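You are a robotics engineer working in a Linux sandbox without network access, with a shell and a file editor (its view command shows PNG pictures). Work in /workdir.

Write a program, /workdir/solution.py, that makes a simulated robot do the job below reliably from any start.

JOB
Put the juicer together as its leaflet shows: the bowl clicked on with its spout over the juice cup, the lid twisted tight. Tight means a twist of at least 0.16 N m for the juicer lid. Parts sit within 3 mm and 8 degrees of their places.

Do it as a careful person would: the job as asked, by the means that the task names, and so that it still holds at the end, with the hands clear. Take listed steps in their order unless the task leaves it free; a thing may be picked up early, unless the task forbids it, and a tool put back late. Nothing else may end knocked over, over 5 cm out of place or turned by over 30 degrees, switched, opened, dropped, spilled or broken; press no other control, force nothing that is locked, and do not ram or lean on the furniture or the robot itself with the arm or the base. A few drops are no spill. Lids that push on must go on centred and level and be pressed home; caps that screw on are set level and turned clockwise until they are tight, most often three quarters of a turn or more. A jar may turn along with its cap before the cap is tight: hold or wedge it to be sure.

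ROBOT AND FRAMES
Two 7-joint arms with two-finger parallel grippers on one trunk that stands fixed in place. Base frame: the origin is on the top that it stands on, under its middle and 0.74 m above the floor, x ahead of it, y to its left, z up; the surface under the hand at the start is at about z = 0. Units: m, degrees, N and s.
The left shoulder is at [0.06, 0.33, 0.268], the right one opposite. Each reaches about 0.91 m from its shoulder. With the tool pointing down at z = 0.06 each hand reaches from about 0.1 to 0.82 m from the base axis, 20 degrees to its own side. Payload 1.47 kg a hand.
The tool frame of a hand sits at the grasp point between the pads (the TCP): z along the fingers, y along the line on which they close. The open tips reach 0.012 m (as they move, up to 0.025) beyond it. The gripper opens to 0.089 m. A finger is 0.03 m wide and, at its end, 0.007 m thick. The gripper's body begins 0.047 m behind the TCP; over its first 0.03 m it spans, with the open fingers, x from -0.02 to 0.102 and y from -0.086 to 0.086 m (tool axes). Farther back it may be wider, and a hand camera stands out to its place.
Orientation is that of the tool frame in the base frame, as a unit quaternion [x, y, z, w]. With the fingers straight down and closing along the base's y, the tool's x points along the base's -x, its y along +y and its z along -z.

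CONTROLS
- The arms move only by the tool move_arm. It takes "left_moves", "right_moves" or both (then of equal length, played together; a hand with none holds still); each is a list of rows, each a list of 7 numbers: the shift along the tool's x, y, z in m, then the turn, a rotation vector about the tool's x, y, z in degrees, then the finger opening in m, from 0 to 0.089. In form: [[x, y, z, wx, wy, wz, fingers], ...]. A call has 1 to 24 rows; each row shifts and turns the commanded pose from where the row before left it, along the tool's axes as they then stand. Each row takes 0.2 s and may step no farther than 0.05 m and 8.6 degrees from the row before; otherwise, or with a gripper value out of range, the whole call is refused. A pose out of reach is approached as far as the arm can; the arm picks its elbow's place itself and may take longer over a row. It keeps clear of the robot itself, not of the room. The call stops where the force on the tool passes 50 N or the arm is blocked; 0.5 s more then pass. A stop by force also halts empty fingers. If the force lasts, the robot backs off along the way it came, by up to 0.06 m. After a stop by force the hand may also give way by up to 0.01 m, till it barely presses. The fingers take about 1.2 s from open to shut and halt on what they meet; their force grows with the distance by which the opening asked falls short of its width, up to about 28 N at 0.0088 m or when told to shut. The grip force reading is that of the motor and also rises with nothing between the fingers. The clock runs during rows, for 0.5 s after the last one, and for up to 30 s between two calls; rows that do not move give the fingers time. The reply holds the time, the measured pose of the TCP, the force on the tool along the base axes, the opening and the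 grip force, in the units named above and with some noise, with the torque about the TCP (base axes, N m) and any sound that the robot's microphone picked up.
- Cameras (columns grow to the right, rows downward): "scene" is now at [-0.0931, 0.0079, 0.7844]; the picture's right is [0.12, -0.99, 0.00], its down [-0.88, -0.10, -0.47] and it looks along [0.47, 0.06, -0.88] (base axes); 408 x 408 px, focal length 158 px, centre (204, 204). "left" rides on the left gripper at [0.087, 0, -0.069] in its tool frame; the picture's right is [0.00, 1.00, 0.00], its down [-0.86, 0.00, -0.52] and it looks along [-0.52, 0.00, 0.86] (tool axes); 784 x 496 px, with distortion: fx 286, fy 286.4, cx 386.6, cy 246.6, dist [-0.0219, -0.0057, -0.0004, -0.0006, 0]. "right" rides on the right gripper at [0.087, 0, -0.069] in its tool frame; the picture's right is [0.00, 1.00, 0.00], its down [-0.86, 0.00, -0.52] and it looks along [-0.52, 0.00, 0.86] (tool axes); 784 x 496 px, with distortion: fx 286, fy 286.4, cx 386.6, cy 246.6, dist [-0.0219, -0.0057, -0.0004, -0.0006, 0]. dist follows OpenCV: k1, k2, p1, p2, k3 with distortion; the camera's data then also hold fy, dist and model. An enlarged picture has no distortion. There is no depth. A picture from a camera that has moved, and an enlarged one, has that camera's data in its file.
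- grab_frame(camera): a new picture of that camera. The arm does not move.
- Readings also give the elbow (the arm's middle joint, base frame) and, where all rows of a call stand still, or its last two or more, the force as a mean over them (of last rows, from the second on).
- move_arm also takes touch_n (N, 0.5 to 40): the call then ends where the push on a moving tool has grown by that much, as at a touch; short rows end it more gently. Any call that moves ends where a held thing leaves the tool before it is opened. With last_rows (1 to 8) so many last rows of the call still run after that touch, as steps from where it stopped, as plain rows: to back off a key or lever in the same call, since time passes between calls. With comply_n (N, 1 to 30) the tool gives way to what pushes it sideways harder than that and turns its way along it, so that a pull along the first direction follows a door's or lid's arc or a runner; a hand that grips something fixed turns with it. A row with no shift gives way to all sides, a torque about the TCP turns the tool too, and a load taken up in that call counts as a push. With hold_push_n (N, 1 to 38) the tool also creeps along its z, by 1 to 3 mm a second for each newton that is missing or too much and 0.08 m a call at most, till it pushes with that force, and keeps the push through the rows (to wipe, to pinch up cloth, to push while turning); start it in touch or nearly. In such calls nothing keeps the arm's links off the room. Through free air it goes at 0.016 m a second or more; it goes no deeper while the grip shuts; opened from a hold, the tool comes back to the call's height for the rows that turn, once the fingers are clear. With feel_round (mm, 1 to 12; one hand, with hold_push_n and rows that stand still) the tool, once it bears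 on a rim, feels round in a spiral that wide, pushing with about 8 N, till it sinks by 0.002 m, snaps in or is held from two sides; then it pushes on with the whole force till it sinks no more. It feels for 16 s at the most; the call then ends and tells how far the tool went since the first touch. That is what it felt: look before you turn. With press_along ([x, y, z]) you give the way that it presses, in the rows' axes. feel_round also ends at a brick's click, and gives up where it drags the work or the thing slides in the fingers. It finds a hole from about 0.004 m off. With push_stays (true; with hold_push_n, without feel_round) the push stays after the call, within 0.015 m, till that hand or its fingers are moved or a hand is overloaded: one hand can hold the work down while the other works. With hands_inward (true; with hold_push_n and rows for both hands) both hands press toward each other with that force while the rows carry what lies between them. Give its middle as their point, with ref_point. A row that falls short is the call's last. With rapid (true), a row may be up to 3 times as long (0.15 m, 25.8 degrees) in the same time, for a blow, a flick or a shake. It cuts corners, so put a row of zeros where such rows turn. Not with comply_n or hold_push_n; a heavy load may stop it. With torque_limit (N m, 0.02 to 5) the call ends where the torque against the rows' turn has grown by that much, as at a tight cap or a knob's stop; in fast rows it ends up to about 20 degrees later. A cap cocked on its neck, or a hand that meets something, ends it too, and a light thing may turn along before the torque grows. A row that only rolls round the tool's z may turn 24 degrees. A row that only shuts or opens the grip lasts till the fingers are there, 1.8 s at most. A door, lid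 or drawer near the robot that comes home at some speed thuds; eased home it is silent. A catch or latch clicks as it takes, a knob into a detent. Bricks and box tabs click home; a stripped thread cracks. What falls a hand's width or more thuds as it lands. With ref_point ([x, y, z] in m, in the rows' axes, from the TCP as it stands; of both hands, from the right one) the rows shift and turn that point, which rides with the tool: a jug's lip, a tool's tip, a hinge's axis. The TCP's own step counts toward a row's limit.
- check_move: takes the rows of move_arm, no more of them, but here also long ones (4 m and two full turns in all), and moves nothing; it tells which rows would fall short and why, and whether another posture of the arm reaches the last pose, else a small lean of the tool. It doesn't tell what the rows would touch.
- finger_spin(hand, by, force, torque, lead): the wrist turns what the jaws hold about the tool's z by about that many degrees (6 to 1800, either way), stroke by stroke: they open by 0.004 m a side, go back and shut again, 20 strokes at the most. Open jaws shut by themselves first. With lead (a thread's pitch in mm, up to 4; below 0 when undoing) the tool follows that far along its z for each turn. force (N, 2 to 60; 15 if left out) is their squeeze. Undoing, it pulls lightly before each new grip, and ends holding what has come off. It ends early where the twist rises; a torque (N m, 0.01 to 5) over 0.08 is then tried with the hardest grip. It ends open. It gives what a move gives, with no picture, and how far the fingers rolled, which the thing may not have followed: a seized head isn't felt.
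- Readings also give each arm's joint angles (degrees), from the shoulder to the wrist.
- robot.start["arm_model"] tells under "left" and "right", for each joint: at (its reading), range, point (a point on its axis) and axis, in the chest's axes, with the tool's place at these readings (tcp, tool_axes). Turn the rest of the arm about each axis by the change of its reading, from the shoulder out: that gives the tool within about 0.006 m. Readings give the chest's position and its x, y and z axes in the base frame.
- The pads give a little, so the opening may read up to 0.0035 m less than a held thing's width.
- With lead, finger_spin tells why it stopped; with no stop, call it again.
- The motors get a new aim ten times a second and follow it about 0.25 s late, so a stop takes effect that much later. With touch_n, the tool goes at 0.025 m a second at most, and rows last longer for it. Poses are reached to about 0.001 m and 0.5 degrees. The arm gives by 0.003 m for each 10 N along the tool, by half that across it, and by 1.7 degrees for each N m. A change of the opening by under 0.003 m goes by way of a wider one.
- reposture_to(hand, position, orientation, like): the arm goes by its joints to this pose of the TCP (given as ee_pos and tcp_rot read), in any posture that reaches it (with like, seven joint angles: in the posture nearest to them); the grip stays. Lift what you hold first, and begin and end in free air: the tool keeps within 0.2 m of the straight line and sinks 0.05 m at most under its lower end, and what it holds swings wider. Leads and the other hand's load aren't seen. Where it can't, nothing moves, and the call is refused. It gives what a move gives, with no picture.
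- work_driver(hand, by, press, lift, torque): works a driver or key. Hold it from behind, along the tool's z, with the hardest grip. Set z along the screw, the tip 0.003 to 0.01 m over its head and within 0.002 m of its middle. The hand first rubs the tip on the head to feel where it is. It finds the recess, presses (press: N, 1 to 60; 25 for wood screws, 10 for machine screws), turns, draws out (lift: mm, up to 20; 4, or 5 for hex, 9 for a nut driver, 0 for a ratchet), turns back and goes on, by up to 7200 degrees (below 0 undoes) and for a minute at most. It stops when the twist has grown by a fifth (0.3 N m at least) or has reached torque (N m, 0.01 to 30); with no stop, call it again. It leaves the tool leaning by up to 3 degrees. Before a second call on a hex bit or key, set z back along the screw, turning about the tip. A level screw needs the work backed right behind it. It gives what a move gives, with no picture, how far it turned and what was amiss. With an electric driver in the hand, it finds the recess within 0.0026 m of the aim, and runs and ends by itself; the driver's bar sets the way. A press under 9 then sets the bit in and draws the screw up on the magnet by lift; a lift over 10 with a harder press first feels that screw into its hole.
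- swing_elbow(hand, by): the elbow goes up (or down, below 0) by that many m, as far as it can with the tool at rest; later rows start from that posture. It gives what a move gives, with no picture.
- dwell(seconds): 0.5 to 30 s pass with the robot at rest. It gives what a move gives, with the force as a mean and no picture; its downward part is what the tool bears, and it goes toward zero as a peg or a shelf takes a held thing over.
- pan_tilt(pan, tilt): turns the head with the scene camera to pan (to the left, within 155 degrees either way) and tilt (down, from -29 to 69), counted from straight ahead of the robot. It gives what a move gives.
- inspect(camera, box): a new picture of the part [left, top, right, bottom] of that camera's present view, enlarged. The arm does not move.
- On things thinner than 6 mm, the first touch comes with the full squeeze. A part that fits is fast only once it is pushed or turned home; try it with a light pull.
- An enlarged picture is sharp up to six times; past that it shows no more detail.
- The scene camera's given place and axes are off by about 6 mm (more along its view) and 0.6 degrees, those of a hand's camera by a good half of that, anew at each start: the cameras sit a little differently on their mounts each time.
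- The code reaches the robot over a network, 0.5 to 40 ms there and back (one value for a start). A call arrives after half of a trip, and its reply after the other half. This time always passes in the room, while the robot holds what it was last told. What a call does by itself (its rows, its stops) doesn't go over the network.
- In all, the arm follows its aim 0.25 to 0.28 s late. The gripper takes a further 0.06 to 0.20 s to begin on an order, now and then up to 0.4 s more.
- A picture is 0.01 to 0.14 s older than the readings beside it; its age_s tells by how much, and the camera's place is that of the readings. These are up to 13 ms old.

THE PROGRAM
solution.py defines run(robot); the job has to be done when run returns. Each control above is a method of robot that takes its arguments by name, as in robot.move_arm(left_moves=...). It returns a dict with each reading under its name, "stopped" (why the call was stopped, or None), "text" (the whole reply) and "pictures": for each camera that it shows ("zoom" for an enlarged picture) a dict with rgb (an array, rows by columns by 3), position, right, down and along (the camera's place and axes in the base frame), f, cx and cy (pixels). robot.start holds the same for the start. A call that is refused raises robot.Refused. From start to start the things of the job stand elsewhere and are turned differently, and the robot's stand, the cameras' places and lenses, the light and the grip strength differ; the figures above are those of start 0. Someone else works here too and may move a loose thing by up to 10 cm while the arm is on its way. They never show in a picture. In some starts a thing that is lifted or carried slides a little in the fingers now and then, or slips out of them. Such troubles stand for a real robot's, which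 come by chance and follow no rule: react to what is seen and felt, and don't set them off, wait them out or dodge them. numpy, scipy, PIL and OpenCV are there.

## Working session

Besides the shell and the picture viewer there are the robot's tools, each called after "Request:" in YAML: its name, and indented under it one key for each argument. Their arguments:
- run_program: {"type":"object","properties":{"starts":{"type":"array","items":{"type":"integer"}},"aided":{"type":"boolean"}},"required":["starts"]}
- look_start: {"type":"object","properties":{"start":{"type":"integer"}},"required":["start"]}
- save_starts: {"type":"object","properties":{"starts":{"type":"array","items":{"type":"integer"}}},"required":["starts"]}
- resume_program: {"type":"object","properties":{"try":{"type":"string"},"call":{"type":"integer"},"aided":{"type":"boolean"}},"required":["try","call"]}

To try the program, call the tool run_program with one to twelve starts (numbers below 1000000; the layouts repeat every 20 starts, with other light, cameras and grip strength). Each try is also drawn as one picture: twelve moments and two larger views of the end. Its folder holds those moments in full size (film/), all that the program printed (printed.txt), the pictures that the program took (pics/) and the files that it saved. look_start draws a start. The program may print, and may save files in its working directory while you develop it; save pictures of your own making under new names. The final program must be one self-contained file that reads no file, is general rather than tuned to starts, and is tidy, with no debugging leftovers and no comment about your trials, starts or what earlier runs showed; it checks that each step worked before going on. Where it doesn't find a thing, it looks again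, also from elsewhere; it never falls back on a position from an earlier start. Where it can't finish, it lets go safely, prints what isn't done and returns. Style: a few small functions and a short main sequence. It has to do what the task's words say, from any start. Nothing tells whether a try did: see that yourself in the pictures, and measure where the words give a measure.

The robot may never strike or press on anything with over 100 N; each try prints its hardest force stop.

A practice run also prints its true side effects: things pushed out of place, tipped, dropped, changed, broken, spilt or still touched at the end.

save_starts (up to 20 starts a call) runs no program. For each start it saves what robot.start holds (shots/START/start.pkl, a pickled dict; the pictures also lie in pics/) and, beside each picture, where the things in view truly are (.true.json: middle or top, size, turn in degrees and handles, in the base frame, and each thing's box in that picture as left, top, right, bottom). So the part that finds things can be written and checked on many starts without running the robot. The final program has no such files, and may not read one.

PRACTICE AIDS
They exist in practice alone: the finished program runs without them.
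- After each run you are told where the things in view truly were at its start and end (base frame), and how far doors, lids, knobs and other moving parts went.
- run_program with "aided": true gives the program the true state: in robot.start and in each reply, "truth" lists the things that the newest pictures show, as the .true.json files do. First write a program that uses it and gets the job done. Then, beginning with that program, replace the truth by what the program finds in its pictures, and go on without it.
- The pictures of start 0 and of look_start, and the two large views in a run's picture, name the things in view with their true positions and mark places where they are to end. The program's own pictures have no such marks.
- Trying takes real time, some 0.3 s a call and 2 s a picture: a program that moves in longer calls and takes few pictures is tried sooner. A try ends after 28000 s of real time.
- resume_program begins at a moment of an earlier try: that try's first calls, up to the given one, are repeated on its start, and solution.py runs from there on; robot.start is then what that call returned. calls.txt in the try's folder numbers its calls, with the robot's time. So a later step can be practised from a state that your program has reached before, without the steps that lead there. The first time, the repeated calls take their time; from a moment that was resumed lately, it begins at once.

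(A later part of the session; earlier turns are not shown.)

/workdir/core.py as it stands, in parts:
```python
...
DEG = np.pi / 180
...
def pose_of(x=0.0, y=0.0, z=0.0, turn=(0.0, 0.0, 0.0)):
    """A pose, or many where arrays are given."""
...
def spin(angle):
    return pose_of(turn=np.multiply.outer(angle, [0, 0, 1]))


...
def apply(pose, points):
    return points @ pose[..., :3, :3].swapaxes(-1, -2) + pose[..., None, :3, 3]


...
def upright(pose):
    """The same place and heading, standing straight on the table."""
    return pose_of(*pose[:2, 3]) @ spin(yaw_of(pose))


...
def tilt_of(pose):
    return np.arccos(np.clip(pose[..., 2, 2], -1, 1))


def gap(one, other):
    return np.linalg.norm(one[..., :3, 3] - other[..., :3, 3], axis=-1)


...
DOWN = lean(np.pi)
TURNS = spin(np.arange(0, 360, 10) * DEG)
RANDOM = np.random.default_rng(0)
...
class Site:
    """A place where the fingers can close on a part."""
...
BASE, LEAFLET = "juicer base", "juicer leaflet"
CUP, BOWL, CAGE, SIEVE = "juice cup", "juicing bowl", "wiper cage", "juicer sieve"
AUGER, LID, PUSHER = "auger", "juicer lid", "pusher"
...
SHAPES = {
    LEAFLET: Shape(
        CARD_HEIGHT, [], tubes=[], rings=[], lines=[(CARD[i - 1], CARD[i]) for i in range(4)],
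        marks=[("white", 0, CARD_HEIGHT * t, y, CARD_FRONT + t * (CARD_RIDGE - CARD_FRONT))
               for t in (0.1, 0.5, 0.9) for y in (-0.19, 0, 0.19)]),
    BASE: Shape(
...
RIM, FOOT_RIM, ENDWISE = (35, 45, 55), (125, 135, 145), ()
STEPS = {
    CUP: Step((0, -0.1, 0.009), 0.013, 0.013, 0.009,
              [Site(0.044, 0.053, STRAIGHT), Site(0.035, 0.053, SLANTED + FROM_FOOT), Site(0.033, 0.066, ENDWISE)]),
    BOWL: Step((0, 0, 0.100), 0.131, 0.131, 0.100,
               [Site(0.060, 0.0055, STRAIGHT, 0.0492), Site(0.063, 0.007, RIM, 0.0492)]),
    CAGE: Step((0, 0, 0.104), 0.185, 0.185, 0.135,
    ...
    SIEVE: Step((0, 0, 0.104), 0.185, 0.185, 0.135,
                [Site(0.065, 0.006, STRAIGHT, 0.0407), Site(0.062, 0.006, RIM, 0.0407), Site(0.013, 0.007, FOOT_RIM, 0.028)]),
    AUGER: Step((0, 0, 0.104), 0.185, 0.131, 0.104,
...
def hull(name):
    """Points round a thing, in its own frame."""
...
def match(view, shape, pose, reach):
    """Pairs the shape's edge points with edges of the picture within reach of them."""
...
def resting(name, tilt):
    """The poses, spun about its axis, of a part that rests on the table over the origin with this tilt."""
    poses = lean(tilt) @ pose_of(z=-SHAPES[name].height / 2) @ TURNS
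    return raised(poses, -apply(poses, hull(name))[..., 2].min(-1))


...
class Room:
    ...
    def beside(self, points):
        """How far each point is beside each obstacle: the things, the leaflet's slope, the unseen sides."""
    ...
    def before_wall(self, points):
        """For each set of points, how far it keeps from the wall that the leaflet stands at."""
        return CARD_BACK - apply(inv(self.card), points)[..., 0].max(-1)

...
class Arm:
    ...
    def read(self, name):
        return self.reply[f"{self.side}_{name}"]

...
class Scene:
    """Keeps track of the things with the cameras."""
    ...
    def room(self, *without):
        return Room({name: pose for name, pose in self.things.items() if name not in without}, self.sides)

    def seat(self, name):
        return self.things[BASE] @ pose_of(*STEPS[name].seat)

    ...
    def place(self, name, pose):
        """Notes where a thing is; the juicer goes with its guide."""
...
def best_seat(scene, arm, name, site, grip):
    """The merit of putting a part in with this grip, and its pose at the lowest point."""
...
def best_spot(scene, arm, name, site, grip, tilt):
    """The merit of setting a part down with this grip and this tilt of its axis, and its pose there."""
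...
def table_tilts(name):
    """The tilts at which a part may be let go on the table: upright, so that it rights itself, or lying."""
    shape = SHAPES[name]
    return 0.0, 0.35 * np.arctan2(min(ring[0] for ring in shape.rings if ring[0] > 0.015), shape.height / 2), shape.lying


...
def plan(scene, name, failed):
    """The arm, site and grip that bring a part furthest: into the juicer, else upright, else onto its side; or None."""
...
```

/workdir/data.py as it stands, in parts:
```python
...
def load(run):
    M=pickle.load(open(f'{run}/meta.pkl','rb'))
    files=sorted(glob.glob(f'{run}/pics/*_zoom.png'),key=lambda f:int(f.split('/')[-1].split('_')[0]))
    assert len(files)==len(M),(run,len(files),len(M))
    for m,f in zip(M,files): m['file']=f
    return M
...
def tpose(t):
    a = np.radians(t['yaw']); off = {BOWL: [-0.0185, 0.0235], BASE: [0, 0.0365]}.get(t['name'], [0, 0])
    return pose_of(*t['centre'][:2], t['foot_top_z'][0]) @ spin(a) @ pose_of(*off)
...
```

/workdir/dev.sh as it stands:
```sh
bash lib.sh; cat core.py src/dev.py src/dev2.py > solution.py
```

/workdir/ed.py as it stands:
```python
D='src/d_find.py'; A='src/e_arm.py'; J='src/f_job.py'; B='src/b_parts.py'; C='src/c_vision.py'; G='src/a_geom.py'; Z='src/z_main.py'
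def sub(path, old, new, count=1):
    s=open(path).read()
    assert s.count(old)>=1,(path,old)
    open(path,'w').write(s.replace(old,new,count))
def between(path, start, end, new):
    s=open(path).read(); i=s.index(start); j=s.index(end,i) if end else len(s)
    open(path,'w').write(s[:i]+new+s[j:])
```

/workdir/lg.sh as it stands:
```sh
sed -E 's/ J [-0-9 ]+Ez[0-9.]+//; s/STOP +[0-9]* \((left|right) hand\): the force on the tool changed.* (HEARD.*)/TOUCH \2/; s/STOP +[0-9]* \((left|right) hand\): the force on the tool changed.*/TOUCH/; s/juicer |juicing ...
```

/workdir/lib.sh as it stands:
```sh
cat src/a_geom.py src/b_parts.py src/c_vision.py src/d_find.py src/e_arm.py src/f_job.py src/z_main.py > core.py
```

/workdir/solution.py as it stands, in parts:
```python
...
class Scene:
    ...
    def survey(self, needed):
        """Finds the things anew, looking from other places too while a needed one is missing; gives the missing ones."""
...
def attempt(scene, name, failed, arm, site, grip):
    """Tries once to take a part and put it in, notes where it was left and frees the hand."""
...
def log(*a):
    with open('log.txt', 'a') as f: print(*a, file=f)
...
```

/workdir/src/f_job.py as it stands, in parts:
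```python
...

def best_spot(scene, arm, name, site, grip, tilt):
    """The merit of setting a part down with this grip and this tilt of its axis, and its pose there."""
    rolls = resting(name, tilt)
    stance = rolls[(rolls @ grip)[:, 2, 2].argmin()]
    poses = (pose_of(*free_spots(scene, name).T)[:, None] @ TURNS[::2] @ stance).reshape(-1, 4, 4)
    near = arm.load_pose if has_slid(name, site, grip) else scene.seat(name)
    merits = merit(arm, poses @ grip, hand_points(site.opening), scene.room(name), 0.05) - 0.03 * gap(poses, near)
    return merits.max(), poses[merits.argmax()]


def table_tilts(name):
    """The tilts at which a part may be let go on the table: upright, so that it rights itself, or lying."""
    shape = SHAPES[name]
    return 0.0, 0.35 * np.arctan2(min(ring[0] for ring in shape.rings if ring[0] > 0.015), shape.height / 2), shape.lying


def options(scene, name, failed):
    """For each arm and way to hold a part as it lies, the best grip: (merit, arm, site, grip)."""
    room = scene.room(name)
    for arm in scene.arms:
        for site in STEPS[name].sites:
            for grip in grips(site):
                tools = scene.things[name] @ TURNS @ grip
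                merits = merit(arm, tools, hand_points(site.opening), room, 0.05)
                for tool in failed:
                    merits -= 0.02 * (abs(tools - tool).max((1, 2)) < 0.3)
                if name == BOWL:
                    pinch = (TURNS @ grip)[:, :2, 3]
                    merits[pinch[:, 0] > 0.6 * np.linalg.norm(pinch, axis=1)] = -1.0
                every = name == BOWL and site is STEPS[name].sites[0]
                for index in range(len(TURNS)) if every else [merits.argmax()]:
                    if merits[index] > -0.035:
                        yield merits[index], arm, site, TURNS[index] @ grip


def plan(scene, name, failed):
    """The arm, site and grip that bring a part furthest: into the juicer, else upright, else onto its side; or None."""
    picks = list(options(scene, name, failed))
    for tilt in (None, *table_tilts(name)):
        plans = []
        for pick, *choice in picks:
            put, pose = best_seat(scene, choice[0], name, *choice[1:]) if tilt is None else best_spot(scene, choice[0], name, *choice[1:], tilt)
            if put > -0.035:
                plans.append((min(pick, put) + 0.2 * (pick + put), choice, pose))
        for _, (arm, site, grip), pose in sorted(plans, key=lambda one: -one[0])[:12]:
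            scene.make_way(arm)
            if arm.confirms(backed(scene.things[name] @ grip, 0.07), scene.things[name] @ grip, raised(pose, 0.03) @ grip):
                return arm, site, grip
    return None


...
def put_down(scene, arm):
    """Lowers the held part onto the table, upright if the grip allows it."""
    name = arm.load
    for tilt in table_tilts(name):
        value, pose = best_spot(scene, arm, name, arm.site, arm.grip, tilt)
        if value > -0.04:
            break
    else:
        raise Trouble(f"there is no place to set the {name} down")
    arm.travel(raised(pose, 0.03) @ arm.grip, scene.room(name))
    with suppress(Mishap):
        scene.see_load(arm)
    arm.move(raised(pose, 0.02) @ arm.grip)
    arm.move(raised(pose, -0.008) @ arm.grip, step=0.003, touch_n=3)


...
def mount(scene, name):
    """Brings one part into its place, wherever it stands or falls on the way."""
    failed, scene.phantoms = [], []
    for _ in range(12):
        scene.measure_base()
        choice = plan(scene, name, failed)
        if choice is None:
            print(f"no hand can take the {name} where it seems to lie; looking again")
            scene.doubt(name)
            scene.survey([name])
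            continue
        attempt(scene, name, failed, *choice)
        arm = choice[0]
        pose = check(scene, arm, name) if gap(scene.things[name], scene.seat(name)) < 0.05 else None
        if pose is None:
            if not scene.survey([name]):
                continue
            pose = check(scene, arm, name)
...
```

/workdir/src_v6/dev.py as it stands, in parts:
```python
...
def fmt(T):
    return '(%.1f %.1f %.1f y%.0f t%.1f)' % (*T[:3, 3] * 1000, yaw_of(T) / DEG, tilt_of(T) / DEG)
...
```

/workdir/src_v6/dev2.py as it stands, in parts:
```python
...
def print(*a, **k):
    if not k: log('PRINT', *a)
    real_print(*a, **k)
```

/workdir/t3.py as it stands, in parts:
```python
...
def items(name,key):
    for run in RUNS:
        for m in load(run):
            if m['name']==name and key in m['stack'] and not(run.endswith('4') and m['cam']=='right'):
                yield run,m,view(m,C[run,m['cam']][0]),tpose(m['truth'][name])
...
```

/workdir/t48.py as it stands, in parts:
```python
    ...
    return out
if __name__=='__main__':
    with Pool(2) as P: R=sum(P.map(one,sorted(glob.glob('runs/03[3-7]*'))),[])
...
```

```bash
cd /workdir && cat > mc.py <<'E'
"""offline: how often a fallen part can be brought home by the planner"""
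import sys,pickle,json,glob,time,collections,types
import core
from data import *
def layout(n):
    st=pickle.load(open(f'shots/{n}/start.pkl','rb'))
    T={}
    for f in glob.glob(f'shots/{n}/pics/*.true.json'):
        for t in json.load(open(f))['things']: T[t['name']]=t
    if not all(k in T for k in SHAPES): return None
    s=Scene(types.SimpleNamespace(start=st))
    s.make_way=lambda a:None
    for a in s.arms: a.confirms=lambda *g:True
    L=T[LEAFLET]; s.place(LEAFLET,pose_of(*L['centre'][:2])@spin((L['yaw']+90)*DEG))
    for k in [BASE,*STEPS]: s.place(k,tpose(T[k]))
    s.flat_spots=[s.things[k][:2,3] for k in STEPS]
    return s
def trial(s,name,rng,tilt):
    o=s.things[name]; seat=s.seat(name)
    for _ in range(200):
        xy=o[:2,3]+rng.uniform(0,0.9)*(seat[:2,3]-o[:2,3])+rng.normal(size=2)*0.06
        p=pose_of(*xy)@spin(rng.uniform(-np.pi,np.pi))@resting(name,tilt)[0]
        if xy[0]>0.12 and s.room(name).beside(apply(p,hull(name))).min()>0.002 and s.room().before_wall(apply(p,hull(name)))>0: break
    s.things[name]=p; p0=p; hist=[]
    for i in range(5):
        c=core.plan(s,name,[])
        if c is None: hist.append('none'); break
        arm,site,grip=c; hist.append(STEPS[name].sites.index(site))
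        if best_seat(s,arm,name,site,grip)[0]>-0.04: hist.append('ok'); break
        arm.grip=grip
        for t in table_tilts(name):
            v,pose=core.best_spot(s,arm,name,site,grip,t)
            if v>-0.04: break
        s.things[name]=pose if t>0.7 else upright(pose)
    s.things[name]=o
    return hist,p0
if __name__=='__main__':
    names={'cup':CUP,'bowl':BOWL,'cage':CAGE,'sieve':SIEVE,'auger':AUGER,'lid':LID,'pusher':PUSHER}
    for key in sys.argv[2:]:
        name=names[key.rstrip('^')]; rng=np.random.default_rng(1); R=collections.Counter(); t0=time.time()
        for n in range(20):
            s=layout(n)
            if s is None: continue
            for k in STEPS:
                if k==name: break
                s.mounted.append(k); s.things[k]=s.seat(k)
            for _ in range(int(sys.argv[1])):
                h,p=trial(s,name,rng,np.pi if key.endswith('^') else SHAPES[name].lying); R[' '.join(map(str,h))]+=1
        print(key,sum(R.values()),'bad',sum(v for k,v in R.items() if not k.endswith('ok')),dict(R.most_common(9)),'%.0fs'%(time.time()-t0),flush=True)
E
bash lib.sh; (OMP_NUM_THREADS=1 timeout 550 python mc.py 3 sieve cage lid bowl > mc1.txt 2>&1 &  OMP_NUM_THREADS=1 timeout 550 python mc.py 3 cup auger pusher > mc2.txt 2>&1; wait); cat mc1.txt mc2.txt | cut -c1-260
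```

```text
sieve 60 bad 0 {'1 0 ok': 42, '0 ok': 16, '2 2 1 0 ok': 1, '2 1 0 ok': 1} 27s
cage 60 bad 0 {'1 0 ok': 52, '2 1 0 ok': 6, '2 2 1 0 ok': 2} 36s
lid 60 bad 24 {'2 2 2 2 2': 24, '2 1 0 ok': 18, '1 0 ok': 17, '2 2 1 0 ok': 1} 90s
bowl 60 bad 4 {'1 0 ok': 56, 'none': 4} 20s
cup 60 bad 0 {'1 0 ok': 54, '1 1 0 ok': 3, '2 1 0 ok': 2, '1 2 1 0 ok': 1} 27s
auger 60 bad 0 {'1 0 ok': 59, '2 1 0 ok': 1} 35s
pusher 60 bad 0 {'1 0 ok': 49, '3 1 0 ok': 7, '2 1 0 ok': 2, '1 1 0 ok': 1, '3 1 1 0 ok': 1} 36s
```

```bash
cd /workdir && python - <<'E'
from ed import *
sub(B,"Site(0.013, 0.007, FOOT_RIM, 0.028)]),","Site(0.013, 0.007, FOOT_RIM, 0.028),\n                 Site(0.02, 0.069, (70, 80, 95))]),")
sub(J,'''def best_spot(scene, arm, name, site, grip, tilt):
    """The merit of setting a part down with this grip and this tilt of its axis, and its pose there."""
''','''def best_spot(scene, arm, name, site, grip, tilt, foresee=False):
    """The merit of setting a part down with this grip and this tilt of its axis, and its pose there."""
''')
sub(J,"""scene.room(name), 0.05) - 0.03 * gap(poses, near)
    return merits.max(), poses[merits.argmax()]
""",'''scene.room(name), 0.05) - 0.03 * gap(poses, near)
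    if foresee and tilt == SHAPES[name].lying:
        good = RANDOM.permutation(poses[merits >= merits.max() - 0.015])[:30]
        return merits.max(), max(good, key=lambda pose: ease(scene, name, pose))
    return merits.max(), poses[merits.argmax()]


def ease(scene, name, pose):
    """The merit of the best grip by which a part that lies like this can be stood up."""
    return max((value for value, _, _, grip in options(scene, name, pose, []) if grip[2, 2] < -np.cos(63 * DEG)), default=-1.0)
''')
sub(J,"def options(scene, name, failed):","def options(scene, name, pose, failed):")
sub(J,"tools = scene.things[name] @ TURNS @ grip","tools = pose @ TURNS @ grip")
sub(J,"picks = list(options(scene, name, failed))","picks = list(options(scene, name, scene.things[name], failed))")
sub(J,"value, pose = best_spot(scene, arm, name, arm.site, arm.grip, tilt)","value, pose = best_spot(scene, arm, name, arm.site, arm.grip, tilt, foresee=True)")
sub(J,"""        if choice is None:
            print(""","""        if choice is None:
            if len(scene.phantoms) > 4:
                break
            print(""")
sub('mc.py',"core.best_spot(s,arm,name,site,grip,t)","core.best_spot(s,arm,name,site,grip,t,True)")
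E
bash lib.sh; cat > t98.py <<'E'
from mc import *
s=layout(18)
for k in (CUP,BOWL,CAGE): s.mounted.append(k); s.things[k]=s.seat(k)
M=[m for m in load('runs/042_start98') if m.get('name')==SIEVE and 'examine' in m['stack']]
s.things[SIEVE]=M[-1]['things'][SIEVE]; print(fmt(s.things[SIEVE]))
name=SIEVE
for i in range(4):
    c=plan(s,name,[])
    if c is None: print('none'); break
    arm,site,grip=c; print(arm.side,STEPS[name].sites.index(site),tilt_of(grip@DOWN)/DEG,fmt(s.things[name]@grip@DOWN))
    if best_seat(s,arm,name,site,grip)[0]>-0.04: print('ok'); break
    arm.grip=grip
    for t in table_tilts(name):
        v,pose=best_spot(s,arm,name,site,grip,t,True)
        if v>-0.04: break
    s.things[name]=pose if t>0.7 else upright(pose); print(' put',t,v,fmt(pose))
E
python t98.py; (OMP_NUM_THREADS=1 timeout 550 python mc.py 3 sieve lid 'lid^' 'cup^' > mc1.txt 2>&1 &  OMP_NUM_THREADS=1 timeout 550 python mc.py 3 cage pusher 'sieve^' 'pusher^' 'cage^' > mc2.txt 2>&1; wait); cat mc1.txt mc2.txt | cut -c1-260
```

```text
(266.6 -149.8 31.2 y115.9 t79.0)
left 3 69.99999999999999 (255.7 -167.8 44.3 y57.4 t9.2)
 put 0.20580091124164862 -0.01289940693951802 (399.0 -357.1 6.1 y180.0 t11.8)
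right 0 8.537736462515939e-07 (385.1 -318.9 89.6 y-160.0 t0.0)
ok
sieve 60 bad 0 {'1 0 ok': 42, '0 ok': 16, '3 0 ok': 2} 30s
lid 60 bad 0 {'2 1 0 ok': 43, '1 0 ok': 17} 121s
lid^ 60 bad 0 {'2 1 0 ok': 57, '2 2 1 0 ok': 3} 188s
cup^ 60 bad 0 {'1 1 0 ok': 60} 85s
cage 60 bad 0 {'1 0 ok': 52, '2 1 0 ok': 8} 40s
pusher 60 bad 0 {'1 0 ok': 49, '3 1 0 ok': 8, '2 1 0 ok': 2, '1 1 0 ok': 1} 59s
sieve^ 60 bad 0 {'2 1 0 ok': 42, '2 0 ok': 16, '2 3 0 ok': 1, '2 3 1 0 ok': 1} 147s
pusher^ 60 bad 0 {'2 1 0 ok': 60} 174s
cage^ 60 bad 0 {'2 1 0 ok': 60} 94s
```

```bash
cd /workdir && bash dev.sh; cat >> solution.py <<'E'
real_mount = mount
def mount(scene, name):
    global table_tilts, options
    if name in (SIEVE, LID):
        rt, ro = table_tilts, options
        wants = [lambda o: o[2] is STEPS[name].sites[1] and o[3][2, 2] > -0.7] + [lambda o: o[2] is STEPS[name].sites[3]] * (name == SIEVE)
        for i, want in enumerate(wants):
            table_tilts = rt if i else (lambda n: (SHAPES[n].lying,))
            options = lambda s, n, p, f: filter(want, ro(s, n, p, f))
            c = plan(scene, name, [])
            options = ro
            log('FORCED', c and STEPS[name].sites.index(c[1]))
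            if c:
                attempt(scene, name, [], *c); scene.survey([name])
        table_tilts, options = rt, ro
    real_mount(scene, name)
E
```

```text
(no output)
```

Request:
run_program:
  starts: [98,91,95,99]
  aided: true

```text
start 98: the program ran to its end; ended at 634 s after 428 calls; force stops 0; side effects: none; picture: runs/043_start98/film.png
truly, at the start (base frame, m): juicer base middle [0.308, 0.036, 0.066], turned -74.0 degrees; wiper cage middle [0.462, 0.439, 0.042], turned -27.0 degrees; juicer sieve middle [0.403, -0.364, 0.043], turned 130.0 degrees; auger middle [0.293, -0.429, 0.039], turned -169.0 degrees; pusher middle [0.291, 0.547, 0.042], turned -124.0 degrees; juice cup middle [0.309, 0.45, 0.037], turned 57.0 degrees; juicing bowl middle [0.292, -0.169, 0.047], turned 104.0 degrees; juicer lid middle [0.35, 0.262, 0.037], turned -88.0 degrees; right juicer tray middle [0.358, -0.265, 0.006], turned -90.0 degrees; juicer leaflet middle [0.546, 0.1, 0.133], turned -90.0 degrees
truly, at the end (base frame, m): juicer base middle [0.308, 0.036, 0.066], turned -74.0 degrees; wiper cage middle [0.343, 0.045, 0.142], turned -92.0 degrees; juicer sieve middle [0.344, 0.044, 0.143], turned 17.0 degrees; pusher middle [0.343, 0.046, 0.225], turned -172.0 degrees; juice cup middle [0.248, 0.018, 0.042], turned -36.0 degrees; juicing bowl middle [0.325, 0.021, 0.143], turned -75.0 degrees; juicer lid middle [0.343, 0.046, 0.21], turned -170.0 degrees; left juicer tray middle [0.358, 0.465, 0.006], turned -90.0 degrees; right juicer tray middle [0.358, -0.265, 0.006], turned -90.0 degrees
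the juice cup has left the fingers; trying again
the juice cup is in place
the juicing bowl has left the fingers; trying again
the juicing bowl is in place
the wiper cage is in place
the juicer sieve needs another grip; trying again
the juicer sieve needs another grip; trying again
the juicer sieve is in place
the auger has left the fingers; trying again
the auger is in place
the juicer lid is in place
the pusher has left the fingers; trying again
the pusher is in place

start 91: the program ran to its end; ended at 518 s after 335 calls; force stops 0; side effects: none; picture: runs/043_start91/film.png
truly, at the start (base frame, m): juicer base middle [0.256, 0.062, 0.066], turned -56.0 degrees; wiper cage middle [0.348, 0.549, 0.042], turned 0.0 degrees; juicer sieve middle [0.555, -0.372, 0.039], turned 137.0 degrees; auger middle [0.292, -0.224, 0.043], turned 148.0 degrees; pusher middle [0.297, 0.37, 0.042], turned 84.0 degrees; juice cup middle [0.283, 0.276, 0.033], turned 77.0 degrees; juicing bowl middle [0.434, -0.219, 0.047], turned -90.0 degrees; juicer lid middle [0.453, 0.4, 0.041], turned -90.0 degrees; juicer leaflet middle [0.546, 0.1, 0.133], turned -90.0 degrees; right juicer tray middle [0.358, -0.265, 0.006], turned -90.0 degrees; left juicer tray middle [0.358, 0.465, 0.006], turned -90.0 degrees
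truly, at the end (base frame, m): juicer base middle [0.256, 0.062, 0.066], turned -56.0 degrees; wiper cage middle [0.286, 0.082, 0.142], turned -83.0 degrees; juicer sieve middle [0.287, 0.081, 0.143], turned -67.0 degrees; pusher middle [0.287, 0.081, 0.226], turned 32.0 degrees; juice cup middle [0.203, 0.026, 0.042], turned -7.0 degrees; juicing bowl middle [0.276, 0.053, 0.143], turned -57.0 degrees; juicer lid middle [0.286, 0.082, 0.211], turned 107.0 degrees; left juicer tray middle [0.358, 0.467, 0.006], turned -90.0 degrees; right juicer tray middle [0.358, -0.265, 0.006], turned -90.0 degrees
the juice cup is in place
the juicing bowl is in place
the wiper cage is in place
the juicer sieve needs another grip; trying again
the juicer sieve needs another grip; trying again
the juicer sieve is in place
the auger is in place
the juicer lid is in place
the pusher is in place

start 95: the program ran to its end; ended at 538 s after 343 calls; force stops 0; side effects: none; picture: runs/043_start95/film.png
truly, at the start (base frame, m): juicer base middle [0.246, 0.135, 0.066], turned -70.0 degrees; wiper cage middle [0.194, 0.511, 0.042], turned -101.0 degrees; juicer sieve middle [0.205, -0.36, 0.043], turned -126.0 degrees; auger middle [0.255, -0.039, 0.039], turned -125.0 degrees; pusher middle [0.34, 0.528, 0.042], turned -73.0 degrees; juice cup middle [0.249, 0.377, 0.037], turned -128.0 degrees; juicing bowl middle [0.256, -0.175, 0.047], turned 86.0 degrees; juicer lid middle [0.385, 0.389, 0.041], turned -88.0 degrees; juicer leaflet middle [0.496, 0.1, 0.133], turned -90.0 degrees; right juicer tray middle [0.308, -0.265, 0.006], turned -90.0 degrees; left juicer tray middle [0.308, 0.465, 0.006], turned -90.0 degrees
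truly, at the end (base frame, m): juicer base middle [0.246, 0.135, 0.066], turned -71.0 degrees; wiper cage middle [0.28, 0.147, 0.142], turned 167.0 degrees; juicer sieve middle [0.279, 0.147, 0.143], turned -84.0 degrees; pusher middle [0.28, 0.147, 0.225], turned -31.0 degrees; juice cup middle [0.185, 0.114, 0.042], turned 95.0 degrees; juicing bowl middle [0.263, 0.121, 0.143], turned -72.0 degrees; juicer lid middle [0.28, 0.147, 0.21], turned 101.0 degrees; left juicer tray middle [0.307, 0.465, 0.006], turned -90.0 degrees; right juicer tray middle [0.308, -0.273, 0.006], turned -92.0 degrees
the juice cup is in place
the juicing bowl is in place
the wiper cage is in place
the juicer sieve needs another grip; trying again
the juicer sieve needs another grip; trying again
the juicer sieve is in place
the auger is in place
the juicer lid is in place
the pusher is in place

start 99: the program ran to its end; ended at 600 s after 397 calls; force stops 0; side effects: none; picture: runs/043_start99/film.png
truly, at the start (base frame, m): juicer base middle [0.298, 0.013, 0.066], turned 21.0 degrees; wiper cage middle [0.345, 0.26, 0.038], turned 1.0 degrees; juicer sieve middle [0.242, -0.19, 0.043], turned 120.0 degrees; auger middle [0.263, -0.316, 0.043], turned -34.0 degrees; pusher middle [0.583, 0.49, 0.038], turned -149.0 degrees; juice cup middle [0.244, 0.47, 0.037], turned -55.0 degrees; juicing bowl middle [0.453, -0.32, 0.047], turned 86.0 degrees; juicer lid middle [0.447, 0.407, 0.041], turned -90.0 degrees; juicer leaflet middle [0.546, 0.1, 0.133], turned -90.0 degrees; right juicer tray middle [0.325, -0.269, 0.006], turned -89.0 degrees
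truly, at the end (base frame, m): juicer base middle [0.298, 0.013, 0.066], turned 21.0 degrees; wiper cage middle [0.285, 0.048, 0.142], turned -32.0 degrees; juicer sieve middle [0.286, 0.049, 0.143], turned 96.0 degrees; pusher middle [0.285, 0.046, 0.225], turned 28.0 degrees; juice cup middle [0.321, -0.047, 0.042], turned -61.0 degrees; juicing bowl middle [0.312, 0.031, 0.143], turned 22.0 degrees; juicer lid middle [0.285, 0.047, 0.21], turned 172.0 degrees; left juicer tray middle [0.353, 0.473, 0.006], turned -90.0 degrees; right juicer tray middle [0.325, -0.269, 0.006], turned -89.0 degrees
the juice cup is in place
the juicing bowl has left the fingers; trying again
the juicing bowl is in place
the wiper cage is in place
the juicer sieve needs another grip; trying again
the juicer sieve needs another grip; trying again
the juicer sieve is in place
the auger has left the fingers; trying again
the fingers did not close on the auger; trying again
the auger is in place
the juicer lid is in place
the pusher is in place
```

```bash
cd /workdir; for s in 98 95; do echo == $s; W=150 bash lg.sh runs/043_start$s | awk '/FORCED/{n++} n>=1' | grep -E "FORCED|PLAN|sieve|MOVED|STOP|grasp" | grep -v "FIND" | cut -c1-130 | head -22; done; grep -h FORCED runs/043_*/log.txt | tr '\n' ' '; grep -h END runs/043_*/log.txt runs/042_*/log.txt | cut -c1-130
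```

```text
== 98
FORCED 1
  SIGHT sieve (402.5 -363.8 3.4 y110 t0.0) d(-0.5 0.2 -0.6) Tt0 0.94 6
199 321s r grasp>fingers (359.8 -366.9 91.8 y110 t54.8) F [0.2, -0.6, 0.7] Tz 0.0 w5.8  
  LOAD sieve (401.7 -358.5 25.8 y109 t1.7) d(-0.5 0.4 -0.2) Tt2 0.92 3 slid 5.8
PRINT the sieve needs another grip; trying again
  LOAD sieve (236.6 -179.2 62.2 y160 t78.9) d(-0.4 -0.2 0.8) Tt79 0.92 3 slid 0.4
PLAN sieve right 3 (238.0 -178.3 34.6 y160 t79.0) lean 70
FORCED 3
  SIGHT sieve (236.0 -180.3 34.0 y159 t79.2) d(-1.2 0.0 0.3) Tt79 0.85 3
225 354s r grasp>fingers (255.4 -188.1 48.2 y159 t9.1) F [0.2, 0.6, 0.4] Tz 0.03 w71.5  
  LOAD sieve (236.6 -181.4 54.3 y159 t78.8) d(-0.7 -0.1 -0.1) Tt79 0.83 53 slid 1.9
PRINT the sieve needs another grip; trying again
  LOAD sieve (279.1 -198.7 35.9 y-40 t11.8) d(0.9 -1.8 -0.9) Tt12 0.83 53 slid 1.7
PLAN sieve right 0 (280.5 -211.2 6.4 y174 t11.9) lean 0
  SIGHT sieve (276.6 -195.0 3.8 y174 t0.0) d(-0.4 0.0 -0.2) Tt0 0.88 6
253 396s r grasp>fingers (279.2 -236.0 93.9 y-176 t0.3) F [-0.6, 0.7, 0.2] Tz -0.01 w6.2  
  LOAD sieve (274.9 -195.4 23.7 y175 t0.2) d(0.0 -0.4 -0.3) Tt0 0.87 3 slid 1.3
  LOAD sieve (342.6 44.8 216.2 y-164 t1.0) d(0.2 -0.3 0.2) Tt1 0.87 11 slid 1.0
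  LOAD sieve (341.8 44.9 192.3 y-164 t0.1) d(-0.3 -1.1 -0.7) Tt0 0.86 5 slid 0.3
  ON sieve ('(18.7 2.3 8.4 y0 t16.4)', 'd(-2.3 0.4 0.9) Tt13', False) [0.7] 0.81 6
  ON sieve ('(-0.8 0.2 0.2 y0 t0.4)', 'd(-0.8 1.9 0.2) Tt0', True) [0.69] 0.83 6
PRINT the sieve is in place
== 95
FORCED 1
  SIGHT sieve (204.9 -360.6 3.2 y102 t0.0) d(-0.1 -0.6 -0.8) Tt0 0.69 6
145 252s r grasp>fingers (244.0 -376.0 90.9 y-128 t55.0) F [-0.4, 0.4, -0.3] Tz 0.04 w5.9  
  LOAD sieve (201.9 -360.8 26.4 y106 t1.0) d(-6.7 -5.2 0.4) !! Tt2 0.63 159 slid 4.1
PRINT the sieve needs another grip; trying again
  LOAD sieve (190.2 -172.1 55.9 y-147 t73.7) d(-3.1 -1.5 -9.1) !! Tt79 0.7 159 slid 5.4
PLAN sieve left 3 (193.3 -172.4 28.5 y-150 t78.7) lean 70
FORCED 3
  SIGHT sieve (191.8 -169.3 33.4 y-151 t79.4) d(-0.6 1.6 -0.4) Tt79 0.86 3
176 300s l grasp>fingers (210.2 -176.2 46.8 y158 t9.5) F [-0.2, -1.0, 0.8] Tz 0.01 w71.0  
  LOAD sieve (192.2 -168.7 54.4 y-152 t79.1) d(-1.2 0.1 -0.2) Tt79 0.84 53 slid 1.9
PRINT the sieve needs another grip; trying again
  MOVED right tray [0.308, -0.265, 0.006] [0.308, -0.269, 0.006] 0
  MOVED leaflet [0.496, 0.1, 0.133] [0.482, 0.086, 0.136] 2
181 309s l rest_load>put_down>travel (238.8 -186.9 69.3 y0 t57.1) F [-0.2, -0.3, -1.3] Tz 0.0 w71.0 STOP  1 (left hand): the arm w
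183 311s l rest_load>put_down>travel (237.0 -188.7 68.5 y-1 t57.4) F [-0.5, 0.9, -0.7] Tz 0.04 w71.0 STOP  1 (left hand): the arm 
  MOVED leaflet [0.481, 0.085, 0.136] [0.486, 0.088, 0.137] 3
  LOAD sieve (234.0 -187.9 44.2 y50 t12.8) d(0.3 -0.4 -0.8) Tt13 0.81 53 slid 0.5
187 316s l rest_load>put_down (237.4 -188.2 66.8 y-1 t57.2) F [0.2, 0.0, -0.3] Tz -0.01 w71.0 STOP  1 (left hand): the arm was blo
  MOVED leaflet [0.483, 0.086, 0.136] [0.474, 0.082, 0.133] 0
188 318s l rest_load>put_down (232.5 -193.3 60.4 y-2 t56.7) F [-0.2, -0.3, -0.7] Tz -0.04 w71.0 STOP  11 (left hand): the arm was 
  MOVED leaflet [0.474, 0.082, 0.134] [0.498, 0.088, 0.146] 9
FORCED 1 FORCED 3 FORCED None FORCED 1 FORCED 3 FORCED None FORCED 1 FORCED 3 FORCED None FORCED 1 FORCED 3 FORCED None END  cup 0.6/0 t0 bowl 1.3/0 t0 dy-1 cage 0.5/0 t0 ieve 1.6/0 t0 uger 0.5/0 t0  lid 0.5/1 t0 sher 1.6/1 t0
END  cup 1.0/0 t0 bowl 1.4/0 t0 dy-1 cage 0.5/0 t0 ieve 1.5/0 t0 uger 0.5/0 t0  lid 0.5/0 t0 sher 0.5/0 t0
END  cup 1.2/0 t0 bowl 1.1/0 t0 dy-1 cage 1.1/0 t0 ieve 2.3/0 t0 uger 0.1/0 t0  lid 0.1/0 t0 sher 0.1/0 t0
END  cup 0.8/0 t0 bowl 1.7/0 t0 dy1 cage 0.9/0 t0 ieve 2.2/0 t0 uger 0.9/0 t0  lid 0.1/0 t0 sher 1.1/0 t0
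END  cup 2.0/0 t0 bowl 1.4/0 t0 dy-2 cage 1.4/0 t0 ieve 2.3/0 t0 uger 0.4/0 t0  lid 0.4/1 t0 sher 0.7/1 t0
END  cup 0.9/0 t0 bowl 0.7/0 t0 dy1 cage 1.1/0 t0 ieve 1.9/0 t0 uger 0.4/0 t0  lid 0.7/1 t0 sher 0.8/1 t0
END  cup 0.6/0 t0 bowl 0.9/0 t0 dy-1 cage 1.2/0 t0 ieve 1.8/0 t0 uger 0.4/0 t0  lid 0.4/0 t0 sher 1.2/0 t0
END  cup 1.6/0 t0 bowl 1.3/0 t0 dy0 cage 1.0/0 t0 ieve 2.0/0 t0 uger 0.2/0 t0  lid 0.2/0 t0 sher 0.8/0 t0
END  cup 0.5/0 t0 bowl 1.4/0 t0 dy1 cage 1.2/0 t0 ieve 1.8/0 t0 uger 0.4/0 t0  lid 0.4/0 t0 sher 1.3/0 t0
END  cup 0.9/0 t0 bowl 0.7/0 t0 dy0 cage 0.8/0 t0 ieve 2.1/0 t0 uger 1.3/0 t0  lid 0.2/0 t0 sher 1.3/0 t0
END  cup 1.6/-0 t0 bowl 1.0/-0 t0 dy1 cage 0.4/-0 t0 ieve 1.6/-0 t0 uger 0.4/-0 t0  lid 0.4/-0 t0 sher 1.0/-0 t0
END  cup 0.4/0 t0 bowl 1.7/0 t0 dy-1 cage 0.9/0 t0 ieve 1.6/0 t0 uger 1.4/0 t0  lid 0.6/0 t0 sher 0.6/0 t0
END  cup 0.5/0 t0 bowl 1.6/0 t0 dy-1 cage 0.7/0 t0 ieve 1.6/0 t0 uger 0.6/0 t0  lid 0.7/0 t0 sher 1.5/0 t0
END  cup 0.6/0 t0 bowl 0.6/0 t0 dy0 cage 1.2/0 t0 ieve 2.2/0 t0 uger 0.4/0 t0  lid 0.4/1 t0 sher 0.4/1 t0
END  cup 0.5/0 t0 bowl 1.0/0 t0 dy0 cage 0.1/0 t0 ieve 247.5/-128 t79 uger 477.7/-104 t0  lid 216.0/-173 t0 sher 503.6/-183 t0
END  cup 0.8/0 t0 bowl 0.7/0 t0 dy-1 cage 0.9/0 t0 ieve 0.1/0 t0 uger 0.1/0 t0  lid 0.1/0 t0 sher 1.4/0 t0
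```

```bash
cd /workdir && grep -E "^(17[6-9]|18[0-9]|19[0-2]) " runs/043_start95/log.txt | sed -E 's/F \[.*w[0-9.]+//' | cut -c1-170; grep -E "MOVED juicer leaf" runs/043_start95/log.txt | tail -2; ls runs/043_start95/film; grep -n "^18[0-2] " runs/043_start95/calls.txt; grep -l "MOVED juicer leaflet" runs/03*/log.txt runs/04*/log.txt
```

```text
176 300s l grasp>fingers (210.2 -176.2 46.8 y158 t9.5)  J 42 34 32 108 -13 50 58 Ez0.49  
177 301s l  (210.2 -176.1 67.8 y158 t9.5)  J 42 32 33 107 -12 53 58 Ez0.50  
179 303s l rest_load>put_down>travel (210.0 -175.6 77.0 y158 t9.5)  J 41 30 34 107 -11 54 57 Ez0.50  
180 308s l rest_load>put_down>travel (241.2 -184.1 66.0 y7 t55.0)  J 6 83 75 85 -24 77 -99 Ez0.29  
181 309s l rest_load>put_down>travel (238.8 -186.9 69.3 y0 t57.1)  J 12 84 75 76 -23 85 -104 Ez0.28 STOP  1 (left hand): the arm was blocked (forearm on something outside
182 310s l rest_load>put_down>travel (239.3 -187.3 70.4 y-0 t57.2)  J 12 84 75 75 -23 86 -104 Ez0.28  
183 311s l rest_load>put_down>travel (237.0 -188.7 68.5 y-1 t57.4)  J 13 84 75 75 -23 86 -105 Ez0.28 STOP  1 (left hand): the arm was blocked (forearm on something outsid
184 312s l rest_load>put_down>travel (239.6 -187.9 71.4 y-1 t57.7)  J 12 84 75 75 -23 86 -104 Ez0.28  
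185 313s l rest_load>put_down>travel (238.1 -187.6 67.3 y-1 t57.2)  J 12 84 74 75 -23 86 -104 Ez0.28  
187 316s l rest_load>put_down (237.4 -188.2 66.8 y-1 t57.2)  J 13 84 74 75 -23 86 -104 Ez0.28 STOP  1 (left hand): the arm was blocked (forearm on something outside); the
188 318s l rest_load>put_down (232.5 -193.3 60.4 y-2 t56.7)  J 14 85 74 75 -23 85 -106 Ez0.28 STOP  11 (left hand): the arm was blocked (forearm on something outside); th
189 319s l let_go>fingers (233.5 -193.6 60.5 y-2 t56.7)  J 14 85 74 74 -23 85 -106 Ez0.28  
190 320s l let_go>fingers (233.5 -193.5 60.4 y-2 t56.7)  J 14 85 74 74 -23 85 -106 Ez0.28  
191 322s l let_go (277.5 -195.0 93.9 y-3 t56.8)  J 18 83 74 61 -21 96 -109 Ez0.29  
192 322s l survey>overview>park>travel (282.8 -195.2 151.6 y-2 t56.6)  J 18 78 76 59 -18 99 -106 Ez0.31  
  MOVED juicer leaflet [0.474, 0.082, 0.134] [0.498, 0.088, 0.146] 9
  MOVED juicer leaflet [0.498, 0.088, 0.146] [0.479, 0.086, 0.133] 0
00_0s.png
01_31s.png
02_59s.png
03_93s.png
04_132s.png
05_166s.png
06_199s.png
07_248s.png
08_308s.png
09_385s.png
10_478s.png
11_538s.png
180:180 308.3 s move_arm
181:181 309.4 s move_arm
182:182 310.4 s move_arm
runs/034_start57/log.txt
runs/037_start74/log.txt
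runs/038_start80/log.txt
runs/043_start95/log.txt
```

View /workdir/runs/043_start95/film.png

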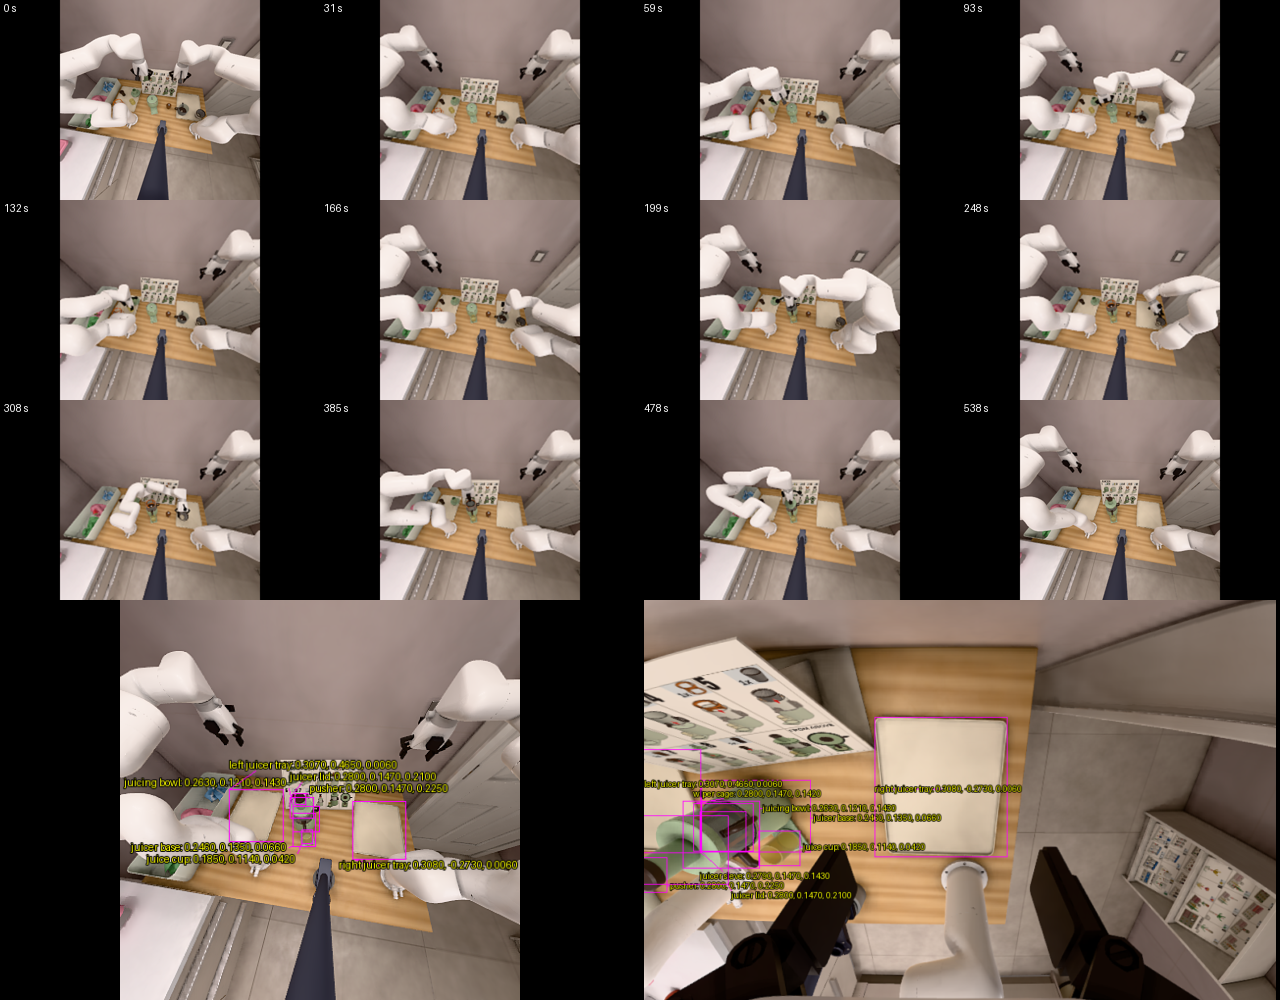

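```bash
cd /workdir && cat > el.py <<'E'
import glob,re,numpy as np
rows=[]
for r in sorted(glob.glob('runs/03[0-9]_*')+glob.glob('runs/04*')):
    try: L=open(r+'/log.txt').read().split('\n')
    except: continue
    for l in L:
        m=re.match(r'(\d+) \d+s (\w) (\S*) \((\S+) (\S+) (\S+) y(\S+) t(\S+)\).* J (.*) Ez(\S+)',l)
        if m: rows.append((r[5:],int(m[1]),m[2],m[3][-25:],*map(float,m.group(4,5,6,7,8,10)),m[9]))
T=np.array([x[8] for x in rows]);E=np.array([x[9] for x in rows])
for a,b in((0,15),(15,30),(30,45),(45,80)):
    k=(T>=a)&(T<b); print(a,b,k.sum(),np.percentile(E[k],[0,1,10,50]))
seen=set()
for x in sorted(rows,key=lambda x:x[9]):
    if x[0] not in seen and x[9]<0.40: seen.add(x[0]); print(*x)
E
python el.py | cut -c1-150 | head -30; grep -h "MOVED juicer leaflet" runs/034_start57/log.txt runs/037_start74/log.txt | head -4; python - <<'E'
import pickle
s=pickle.load(open('/workdir/shots/0/start.pkl','rb'))
m=s['arm_model']['left']
print(m.keys() if isinstance(m,dict) else type(m)); print(str(m)[:1100])
E
```

```text
0 15 17846 [0.16 0.42 0.49 0.55]
15 30 151 [0.32  0.405 0.46  0.54 ]
30 45 254 [0.39 0.41 0.43 0.54]
45 80 306 [0.22  0.23  0.305 0.505]
041_start85 308 l rest_load>put_down 247.0 389.8 104.0 -160.0 10.5 0.16 33 -116 -65 181 -73 109 50
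043_start98 234 r rest_load>put_down 283.1 -199.1 34.0 -40.0 57.7 0.22 94 -96 -105 138 -47 84 -93
043_start95 312 l approach>travel 335.0 528.8 156.7 98.0 0.3 0.24 -119 100 117 141 -74 115 -58
036_start60 121 l rvey>overview>park>travel 200.2 131.0 152.8 59.0 59.3 0.28 72 -88 -92 170 -35 62 -75
036_start63 55 r pick 322.6 479.4 47.5 -89.0 49.9 0.29 58 78 28 50 3 11 -40
032_start37 239 l rvey>overview>park>travel 214.3 217.8 155.7 60.0 49.4 0.3 57 -86 -79 166 -29 79 -82
037_start57 246 l rest_load>put_down>travel 224.6 173.9 126.1 60.0 50.2 0.33 68 -79 -87 167 -34 64 -82
041_start93 7 r rvey>overview>park>travel 380.7 -310.5 409.2 82.0 3.5 0.33 144 -86 -23 100 -58 157 -175
038_start85 4 l rvey>overview>park>travel 414.6 400.6 406.0 -58.0 2.5 0.34 130 -86 -24 96 -68 156 -175
039_start85 4 l rvey>overview>park>travel 414.9 399.8 406.2 -58.0 2.5 0.34 130 -86 -24 96 -68 156 -175
040_start74 7 r rvey>overview>park>travel 413.6 -262.6 408.5 80.0 3.3 0.34 152 -85 -25 95 -67 156 -175
040_start80 7 r rvey>overview>park>travel 422.8 -275.3 407.6 76.0 3.4 0.34 150 -85 -25 94 -69 156 -175
041_start74 7 r rvey>overview>park>travel 413.2 -261.9 408.9 80.0 3.5 0.34 152 -85 -25 95 -67 156 -175
041_start80 7 r rvey>overview>park>travel 423.1 -275.1 408.5 76.0 3.4 0.34 150 -85 -25 94 -69 156 -175
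042_start101 8 r rvey>overview>park>travel 405.7 -187.0 409.1 88.0 3.7 0.34 164 -84 -27 93 -70 156 -175
042_start103 7 r rvey>overview>park>travel 393.2 -229.4 410.1 88.0 3.8 0.34 157 -84 -25 97 -64 156 -176
042_start94 7 r rvey>overview>park>travel 438.8 -316.2 407.1 67.0 2.8 0.34 144 -85 -26 93 -72 156 -176
042_start96 10 r ew>park>travel>lift_elbow 401.2 -206.4 409.6 88.0 4.0 0.34 161 -84 -26 94 -68 156 -175
042_start97 8 r rvey>overview>park>travel 390.8 -234.8 409.3 89.0 3.9 0.34 156 -85 -25 97 -63 156 -175
043_start91 7 r rvey>overview>park>travel 398.8 -213.7 409.6 88.0 3.9 0.34 160 -84 -25 95 -67 156 -175
043_start99 11 r rvey>overview>park>unwind 401.9 -203.0 410.3 88.0 3.7 0.34 162 -84 -26 94 -68 156 -176
033_start43 69 l let_go 256.8 236.6 131.5 117.0 10.4 0.35 61 -80 -50 175 -49 73 -7
040_start85 7 r rvey>overview>park>travel 410.1 -163.0 408.9 88.0 3.6 0.35 167 -83 -27 91 -73 155 -176
042_start102 7 r rvey>overview>park>travel 406.8 -181.2 409.9 88.0 3.8 0.35 164 -83 -27 92 -71 155 -176
042_start95 7 r rvey>overview>park>travel 406.3 -187.0 409.6 88.0 3.7 0.35 164 -84 -26 92 -71 156 -175
042_start98 7 r rvey>overview>park>travel 436.4 -208.1 408.5 79.0 3.4 0.35 161 -84 -27 90 -76 156 -175
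  MOVED juicer leaflet [0.546, 0.1, 0.133] [0.549, 0.081, 0.133] 0
  MOVED juicer leaflet [0.496, 0.05, 0.133] [0.497, 0.045, 0.133] 0
dict_keys(['at', 'range', 'point', 'axis', 'slides', 'tcp', 'tool_axes'])
{'at': [46.56, -12.8, -7.43, 118.46, -1.71, 74.25, -140.2], 'range': [[-175.0, 175.0], [-116.0, 118.0], [-175.0, 175.0], [-3.0, 181.0], [-175.0, 175.0], [-95.0, 178.0], [-175.0, 175.0]], 'point': [[0.06, 0.33, 0.0], [0.06, 0.33, 0.0], [0.0154, 0.3771, 0.2858], [0.0552, 0.345, 0.2973], [0.3262, 0.1224, 0.2788], [0.3262, 0.1224, 0.2788], [0.3846, 0.0737, 0.1818]], 'axis': [[0.0, 0.0, -1.0], [0.7261, 0.6875, 0.0], [0.1524, -0.1609, -0.9751], [0.6333, 0.7734, -0.0287], [-0.7397, 0.6158, 0.2715], [0.6398, 0.7685, 0.0001], [0.0, -0.0001, 1.0]], 'slides': [False, False, False, False, False, False, False], 'tcp': [0.3846, 0.0738, 0.032], 'tool_axes': [[-1.0, -0.0004, 0.0], [-0.0004, 1.0, 0.0001], [0.0, 0.0001, -1.0]]}
```

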